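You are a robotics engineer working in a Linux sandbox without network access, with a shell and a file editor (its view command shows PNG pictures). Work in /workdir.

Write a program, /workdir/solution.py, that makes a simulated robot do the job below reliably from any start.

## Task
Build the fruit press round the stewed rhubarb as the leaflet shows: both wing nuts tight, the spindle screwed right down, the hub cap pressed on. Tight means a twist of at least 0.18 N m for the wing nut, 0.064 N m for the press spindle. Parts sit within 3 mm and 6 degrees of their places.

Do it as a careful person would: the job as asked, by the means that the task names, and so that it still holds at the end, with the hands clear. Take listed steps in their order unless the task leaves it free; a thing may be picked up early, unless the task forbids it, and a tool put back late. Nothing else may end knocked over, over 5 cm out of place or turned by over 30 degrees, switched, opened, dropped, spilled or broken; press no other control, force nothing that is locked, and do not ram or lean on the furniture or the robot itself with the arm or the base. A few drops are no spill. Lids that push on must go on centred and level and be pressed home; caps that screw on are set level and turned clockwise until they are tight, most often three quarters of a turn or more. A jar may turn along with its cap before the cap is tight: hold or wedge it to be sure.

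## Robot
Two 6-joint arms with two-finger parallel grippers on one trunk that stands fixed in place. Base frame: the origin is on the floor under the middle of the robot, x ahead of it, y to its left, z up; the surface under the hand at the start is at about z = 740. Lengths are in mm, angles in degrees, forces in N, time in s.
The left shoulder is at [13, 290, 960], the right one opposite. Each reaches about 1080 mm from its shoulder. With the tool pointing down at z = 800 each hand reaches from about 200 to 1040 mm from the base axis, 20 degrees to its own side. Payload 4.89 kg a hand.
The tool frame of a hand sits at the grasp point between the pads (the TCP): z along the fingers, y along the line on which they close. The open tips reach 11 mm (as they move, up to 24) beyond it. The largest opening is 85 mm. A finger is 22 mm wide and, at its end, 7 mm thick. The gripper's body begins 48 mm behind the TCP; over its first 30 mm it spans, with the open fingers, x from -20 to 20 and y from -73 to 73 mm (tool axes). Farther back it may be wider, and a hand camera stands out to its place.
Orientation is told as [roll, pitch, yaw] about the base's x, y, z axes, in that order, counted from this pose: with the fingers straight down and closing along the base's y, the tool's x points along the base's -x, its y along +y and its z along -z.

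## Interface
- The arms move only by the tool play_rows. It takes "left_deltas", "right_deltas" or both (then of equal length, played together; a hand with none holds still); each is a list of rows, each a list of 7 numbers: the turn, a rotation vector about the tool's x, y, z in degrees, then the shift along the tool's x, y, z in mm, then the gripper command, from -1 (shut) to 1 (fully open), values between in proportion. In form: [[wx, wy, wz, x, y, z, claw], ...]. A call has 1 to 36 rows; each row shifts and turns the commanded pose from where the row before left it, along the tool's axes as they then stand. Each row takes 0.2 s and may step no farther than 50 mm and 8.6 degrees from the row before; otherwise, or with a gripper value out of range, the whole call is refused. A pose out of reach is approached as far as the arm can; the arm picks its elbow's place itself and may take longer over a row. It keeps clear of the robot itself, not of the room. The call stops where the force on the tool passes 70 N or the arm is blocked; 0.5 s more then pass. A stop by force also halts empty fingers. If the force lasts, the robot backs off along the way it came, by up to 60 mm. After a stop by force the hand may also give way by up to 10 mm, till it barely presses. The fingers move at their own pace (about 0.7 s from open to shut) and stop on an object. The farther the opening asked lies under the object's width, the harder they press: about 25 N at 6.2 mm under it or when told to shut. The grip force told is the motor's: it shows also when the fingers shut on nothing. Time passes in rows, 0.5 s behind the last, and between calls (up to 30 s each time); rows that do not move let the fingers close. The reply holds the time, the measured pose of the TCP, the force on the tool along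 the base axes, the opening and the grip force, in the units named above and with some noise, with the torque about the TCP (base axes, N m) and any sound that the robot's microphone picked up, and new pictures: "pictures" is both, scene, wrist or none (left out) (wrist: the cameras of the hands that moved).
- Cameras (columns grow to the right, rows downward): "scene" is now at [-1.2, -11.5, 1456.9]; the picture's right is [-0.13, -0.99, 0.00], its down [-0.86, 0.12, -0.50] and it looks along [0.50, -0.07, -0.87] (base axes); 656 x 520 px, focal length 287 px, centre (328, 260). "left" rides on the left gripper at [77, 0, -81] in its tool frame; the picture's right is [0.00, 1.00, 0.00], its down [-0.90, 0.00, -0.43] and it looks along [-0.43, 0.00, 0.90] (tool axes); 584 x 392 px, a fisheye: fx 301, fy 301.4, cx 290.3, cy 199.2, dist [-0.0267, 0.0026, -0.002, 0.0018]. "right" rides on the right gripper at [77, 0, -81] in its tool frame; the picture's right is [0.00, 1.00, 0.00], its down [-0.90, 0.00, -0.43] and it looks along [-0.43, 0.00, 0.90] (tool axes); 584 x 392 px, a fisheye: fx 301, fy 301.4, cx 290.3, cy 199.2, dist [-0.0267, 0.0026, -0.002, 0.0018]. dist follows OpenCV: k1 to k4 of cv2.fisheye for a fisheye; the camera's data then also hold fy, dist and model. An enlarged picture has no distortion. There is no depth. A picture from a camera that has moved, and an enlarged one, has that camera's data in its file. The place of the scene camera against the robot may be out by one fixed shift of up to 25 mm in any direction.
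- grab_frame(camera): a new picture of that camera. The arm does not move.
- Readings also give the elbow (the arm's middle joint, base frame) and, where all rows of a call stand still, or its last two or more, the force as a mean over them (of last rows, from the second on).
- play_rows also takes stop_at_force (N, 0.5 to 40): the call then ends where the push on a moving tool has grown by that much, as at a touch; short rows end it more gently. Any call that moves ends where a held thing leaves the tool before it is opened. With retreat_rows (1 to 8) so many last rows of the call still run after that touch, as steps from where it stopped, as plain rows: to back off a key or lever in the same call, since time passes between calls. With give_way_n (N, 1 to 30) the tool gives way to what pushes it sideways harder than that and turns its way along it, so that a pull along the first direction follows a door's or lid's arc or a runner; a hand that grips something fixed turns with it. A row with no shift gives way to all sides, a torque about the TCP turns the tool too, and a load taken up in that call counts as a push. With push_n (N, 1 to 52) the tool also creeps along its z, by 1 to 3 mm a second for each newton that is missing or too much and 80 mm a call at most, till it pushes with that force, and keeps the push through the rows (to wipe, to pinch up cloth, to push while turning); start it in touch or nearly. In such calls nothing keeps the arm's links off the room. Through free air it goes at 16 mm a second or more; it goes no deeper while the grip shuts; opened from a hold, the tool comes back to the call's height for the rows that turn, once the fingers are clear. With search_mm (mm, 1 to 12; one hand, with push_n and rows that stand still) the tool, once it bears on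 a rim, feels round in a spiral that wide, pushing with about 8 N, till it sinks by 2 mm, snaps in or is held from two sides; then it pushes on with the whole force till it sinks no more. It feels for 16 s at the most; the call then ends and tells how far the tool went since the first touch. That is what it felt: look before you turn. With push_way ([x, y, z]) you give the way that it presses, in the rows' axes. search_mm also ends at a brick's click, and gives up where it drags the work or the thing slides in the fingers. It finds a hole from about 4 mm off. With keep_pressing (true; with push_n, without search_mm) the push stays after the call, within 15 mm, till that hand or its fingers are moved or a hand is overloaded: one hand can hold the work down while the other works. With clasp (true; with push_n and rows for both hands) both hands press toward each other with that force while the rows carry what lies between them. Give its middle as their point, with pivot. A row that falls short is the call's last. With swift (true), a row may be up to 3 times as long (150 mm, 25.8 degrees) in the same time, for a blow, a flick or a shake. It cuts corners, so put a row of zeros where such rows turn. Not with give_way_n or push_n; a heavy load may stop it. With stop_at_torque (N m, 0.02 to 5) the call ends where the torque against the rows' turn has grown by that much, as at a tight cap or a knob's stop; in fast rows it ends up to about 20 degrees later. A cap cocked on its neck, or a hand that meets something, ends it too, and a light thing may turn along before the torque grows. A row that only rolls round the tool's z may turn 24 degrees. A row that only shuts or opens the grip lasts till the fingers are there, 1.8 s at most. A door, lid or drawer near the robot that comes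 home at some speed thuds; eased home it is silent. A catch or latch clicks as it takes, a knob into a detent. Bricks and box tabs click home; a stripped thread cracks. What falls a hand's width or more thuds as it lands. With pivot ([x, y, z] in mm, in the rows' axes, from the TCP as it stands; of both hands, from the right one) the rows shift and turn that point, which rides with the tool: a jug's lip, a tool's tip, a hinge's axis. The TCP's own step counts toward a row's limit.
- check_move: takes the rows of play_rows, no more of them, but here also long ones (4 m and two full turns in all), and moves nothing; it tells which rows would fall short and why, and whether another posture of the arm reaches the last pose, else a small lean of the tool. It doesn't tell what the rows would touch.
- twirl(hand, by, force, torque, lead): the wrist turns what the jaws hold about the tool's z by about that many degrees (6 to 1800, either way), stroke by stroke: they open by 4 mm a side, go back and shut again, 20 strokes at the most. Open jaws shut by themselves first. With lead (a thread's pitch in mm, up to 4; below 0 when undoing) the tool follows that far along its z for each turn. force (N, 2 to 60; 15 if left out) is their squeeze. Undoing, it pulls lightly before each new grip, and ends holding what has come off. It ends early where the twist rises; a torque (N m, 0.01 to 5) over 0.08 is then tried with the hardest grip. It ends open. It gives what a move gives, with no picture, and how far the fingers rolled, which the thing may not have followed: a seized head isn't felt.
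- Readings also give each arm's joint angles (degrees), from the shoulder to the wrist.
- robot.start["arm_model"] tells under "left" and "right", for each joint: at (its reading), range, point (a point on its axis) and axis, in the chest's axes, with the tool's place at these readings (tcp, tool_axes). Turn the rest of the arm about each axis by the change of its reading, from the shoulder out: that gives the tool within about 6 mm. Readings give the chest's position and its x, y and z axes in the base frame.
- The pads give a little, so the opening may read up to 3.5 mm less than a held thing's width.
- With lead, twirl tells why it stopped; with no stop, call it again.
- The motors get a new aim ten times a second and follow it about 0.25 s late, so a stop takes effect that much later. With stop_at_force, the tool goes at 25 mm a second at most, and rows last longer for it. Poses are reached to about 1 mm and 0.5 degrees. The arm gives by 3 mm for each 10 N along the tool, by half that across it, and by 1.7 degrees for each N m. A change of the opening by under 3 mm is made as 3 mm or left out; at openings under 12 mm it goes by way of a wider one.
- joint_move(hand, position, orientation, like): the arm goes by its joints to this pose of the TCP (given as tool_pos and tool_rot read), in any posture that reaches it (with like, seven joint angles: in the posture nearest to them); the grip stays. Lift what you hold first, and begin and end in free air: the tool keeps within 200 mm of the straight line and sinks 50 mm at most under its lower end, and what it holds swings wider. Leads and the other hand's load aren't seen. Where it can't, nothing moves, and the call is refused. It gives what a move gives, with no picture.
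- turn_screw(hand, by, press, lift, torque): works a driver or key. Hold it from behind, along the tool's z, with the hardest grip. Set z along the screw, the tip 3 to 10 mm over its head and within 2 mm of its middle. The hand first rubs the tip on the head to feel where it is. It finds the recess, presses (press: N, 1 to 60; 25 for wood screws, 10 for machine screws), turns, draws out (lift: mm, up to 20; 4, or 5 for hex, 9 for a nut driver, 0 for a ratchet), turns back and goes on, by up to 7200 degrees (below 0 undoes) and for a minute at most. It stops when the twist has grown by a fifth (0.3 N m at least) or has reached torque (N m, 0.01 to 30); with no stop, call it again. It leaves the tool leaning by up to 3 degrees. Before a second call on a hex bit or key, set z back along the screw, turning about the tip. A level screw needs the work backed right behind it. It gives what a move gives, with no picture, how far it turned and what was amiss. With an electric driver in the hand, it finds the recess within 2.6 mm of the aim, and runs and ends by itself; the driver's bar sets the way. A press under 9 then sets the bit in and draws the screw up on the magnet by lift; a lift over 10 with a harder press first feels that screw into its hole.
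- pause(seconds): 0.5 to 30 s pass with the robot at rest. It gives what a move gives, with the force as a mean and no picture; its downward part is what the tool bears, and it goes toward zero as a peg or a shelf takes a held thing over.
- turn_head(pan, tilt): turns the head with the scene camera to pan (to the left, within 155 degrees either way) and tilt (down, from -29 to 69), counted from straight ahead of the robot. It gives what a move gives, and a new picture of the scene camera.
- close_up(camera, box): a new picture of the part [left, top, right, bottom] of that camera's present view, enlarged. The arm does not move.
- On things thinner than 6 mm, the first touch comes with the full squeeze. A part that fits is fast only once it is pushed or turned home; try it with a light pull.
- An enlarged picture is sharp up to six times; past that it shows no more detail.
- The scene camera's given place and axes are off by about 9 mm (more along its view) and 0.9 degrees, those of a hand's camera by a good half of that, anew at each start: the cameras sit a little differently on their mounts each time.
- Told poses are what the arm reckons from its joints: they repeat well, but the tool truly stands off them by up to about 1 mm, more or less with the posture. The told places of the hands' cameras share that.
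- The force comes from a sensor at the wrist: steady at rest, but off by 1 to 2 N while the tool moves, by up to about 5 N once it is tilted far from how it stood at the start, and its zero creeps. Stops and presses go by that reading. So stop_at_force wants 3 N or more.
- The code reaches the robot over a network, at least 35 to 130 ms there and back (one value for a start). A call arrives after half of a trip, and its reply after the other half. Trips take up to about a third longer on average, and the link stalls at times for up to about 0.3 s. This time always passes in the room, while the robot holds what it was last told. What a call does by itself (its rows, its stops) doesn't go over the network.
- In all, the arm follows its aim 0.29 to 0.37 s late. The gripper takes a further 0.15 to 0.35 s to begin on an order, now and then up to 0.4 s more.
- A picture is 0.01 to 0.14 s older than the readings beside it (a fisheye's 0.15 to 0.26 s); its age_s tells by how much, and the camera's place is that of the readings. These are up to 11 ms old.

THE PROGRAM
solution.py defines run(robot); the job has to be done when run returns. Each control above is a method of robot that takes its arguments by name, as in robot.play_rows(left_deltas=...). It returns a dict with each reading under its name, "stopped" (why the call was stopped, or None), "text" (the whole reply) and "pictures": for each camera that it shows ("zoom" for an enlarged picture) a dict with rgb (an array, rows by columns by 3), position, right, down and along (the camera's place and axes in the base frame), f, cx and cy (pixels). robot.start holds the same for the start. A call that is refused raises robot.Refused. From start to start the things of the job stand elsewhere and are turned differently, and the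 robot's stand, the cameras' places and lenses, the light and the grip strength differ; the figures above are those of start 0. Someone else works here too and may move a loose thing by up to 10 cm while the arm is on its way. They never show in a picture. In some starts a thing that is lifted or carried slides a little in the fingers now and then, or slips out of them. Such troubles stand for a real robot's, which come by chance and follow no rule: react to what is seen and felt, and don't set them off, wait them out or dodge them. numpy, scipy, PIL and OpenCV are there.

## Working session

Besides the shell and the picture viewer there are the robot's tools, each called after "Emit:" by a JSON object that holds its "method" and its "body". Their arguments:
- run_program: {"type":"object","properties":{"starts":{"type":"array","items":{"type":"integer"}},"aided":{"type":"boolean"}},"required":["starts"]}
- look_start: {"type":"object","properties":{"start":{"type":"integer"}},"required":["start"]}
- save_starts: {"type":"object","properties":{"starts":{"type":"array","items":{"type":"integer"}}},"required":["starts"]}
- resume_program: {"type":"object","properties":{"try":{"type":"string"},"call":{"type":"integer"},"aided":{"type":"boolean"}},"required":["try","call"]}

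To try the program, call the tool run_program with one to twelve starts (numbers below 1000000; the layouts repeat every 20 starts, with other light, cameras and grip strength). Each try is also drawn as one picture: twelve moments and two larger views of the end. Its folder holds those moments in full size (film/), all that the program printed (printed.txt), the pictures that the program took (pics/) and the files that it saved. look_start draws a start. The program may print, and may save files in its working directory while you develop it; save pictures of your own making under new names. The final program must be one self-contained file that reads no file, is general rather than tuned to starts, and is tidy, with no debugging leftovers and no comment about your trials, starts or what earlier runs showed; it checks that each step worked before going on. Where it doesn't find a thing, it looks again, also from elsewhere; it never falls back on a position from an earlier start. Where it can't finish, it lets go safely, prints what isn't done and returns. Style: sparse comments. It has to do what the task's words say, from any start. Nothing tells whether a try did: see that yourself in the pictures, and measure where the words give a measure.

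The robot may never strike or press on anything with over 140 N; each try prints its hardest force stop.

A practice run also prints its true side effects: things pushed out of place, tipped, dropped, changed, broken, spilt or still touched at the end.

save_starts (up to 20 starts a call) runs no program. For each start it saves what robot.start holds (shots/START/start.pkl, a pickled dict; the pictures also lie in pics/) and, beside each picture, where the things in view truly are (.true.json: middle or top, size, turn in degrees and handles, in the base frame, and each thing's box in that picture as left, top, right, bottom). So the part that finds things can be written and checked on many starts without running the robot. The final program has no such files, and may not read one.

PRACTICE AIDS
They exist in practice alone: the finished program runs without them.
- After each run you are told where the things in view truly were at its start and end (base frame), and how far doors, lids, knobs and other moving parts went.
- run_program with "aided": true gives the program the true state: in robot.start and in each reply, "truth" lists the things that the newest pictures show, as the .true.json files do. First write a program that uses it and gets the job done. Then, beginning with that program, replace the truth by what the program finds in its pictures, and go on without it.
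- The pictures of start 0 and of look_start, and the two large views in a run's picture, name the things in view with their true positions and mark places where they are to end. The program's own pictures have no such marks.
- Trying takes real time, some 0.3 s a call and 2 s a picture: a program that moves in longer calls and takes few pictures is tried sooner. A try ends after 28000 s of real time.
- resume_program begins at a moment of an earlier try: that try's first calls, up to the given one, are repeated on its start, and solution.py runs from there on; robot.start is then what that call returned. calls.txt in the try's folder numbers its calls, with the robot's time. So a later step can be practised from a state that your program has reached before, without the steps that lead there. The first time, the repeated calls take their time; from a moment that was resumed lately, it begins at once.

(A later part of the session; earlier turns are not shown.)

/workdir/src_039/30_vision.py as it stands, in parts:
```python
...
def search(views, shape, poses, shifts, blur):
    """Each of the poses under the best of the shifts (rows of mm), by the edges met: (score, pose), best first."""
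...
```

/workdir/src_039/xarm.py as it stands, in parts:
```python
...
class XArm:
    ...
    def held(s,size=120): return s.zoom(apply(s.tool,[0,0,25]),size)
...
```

View /workdir/pics/m.png

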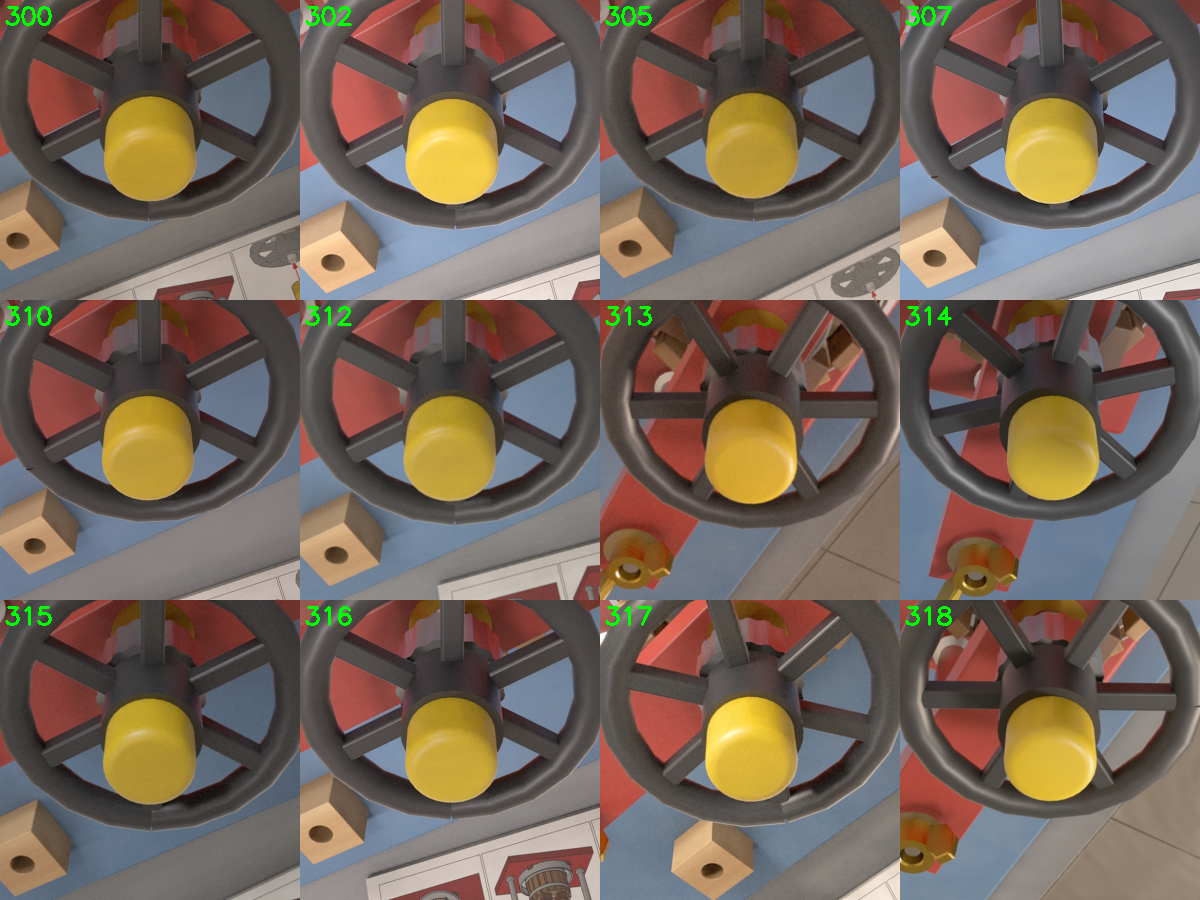

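```bash
cd /workdir && cat > t_slips.py <<'EOF'
import glob,re,sys,json,numpy as np
for d in sorted(glob.glob('runs/%s_start*'%sys.argv[1])):
    L=[l.split() for l in open(d+'/calls.txt') if l[0].isdigit()]
    s=''.join({'play_rows':'P','check_move':'C','close_up':'Z','pause':'w'}.get(l[3],'x') for l in L)
    f=sorted(glob.glob(d+'/pics/*_zoom.json'),key=lambda f:int(f.split('/')[-1].split('_')[0]))
    zs=[i for i,c in enumerate(s) if c=='Z']; F=dict(zip(zs,f)); out=[]; held=set()
    for m in re.finditer(r'Z(?=(P{4,})Z(.*?)Z)',s):
        k=m.start()+len(m.group(1))+1; carry=m.group(2); held|={k,k+len(carry)+1}
        if re.search(r'P{3,}C',carry): out.append('carry@%s(%s)'%(L[k][0],carry))
    for m in re.finditer(r'Z(?=(P{4,})C)',s):
        k=m.start(); prev=zs[zs.index(k)-1]
        if k in held: continue
        if prev in held and re.fullmatch(r'C+P{1,2}',s[prev+1:k]): held.add(k); continue
        out.append('lift@%s(%d)'%(L[k][0],len(m.group(1))))
    print(d[-3:],*out)
EOF
python3 t_slips.py 039; echo; python3 t_slips.py 040
```

```text
280
281
282
283
284 carry@809(CPPPCP)
285 lift@633(9)
286 carry@472(CPPPCP)
287
288 carry@694(CPPPCP)
289
291 carry@172(CPPPCPCPP) carry@909(CPPPCP) lift@529(8)
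299 lift@424(6)

300
302 lift@135(6) lift@184(6)
305 carry@974(CPPPCP)
307 carry@689(CPPPCP)
310
312
313
314 lift@877(6)
315
316
317 carry@330(CPPPCP) lift@238(6)
318
```

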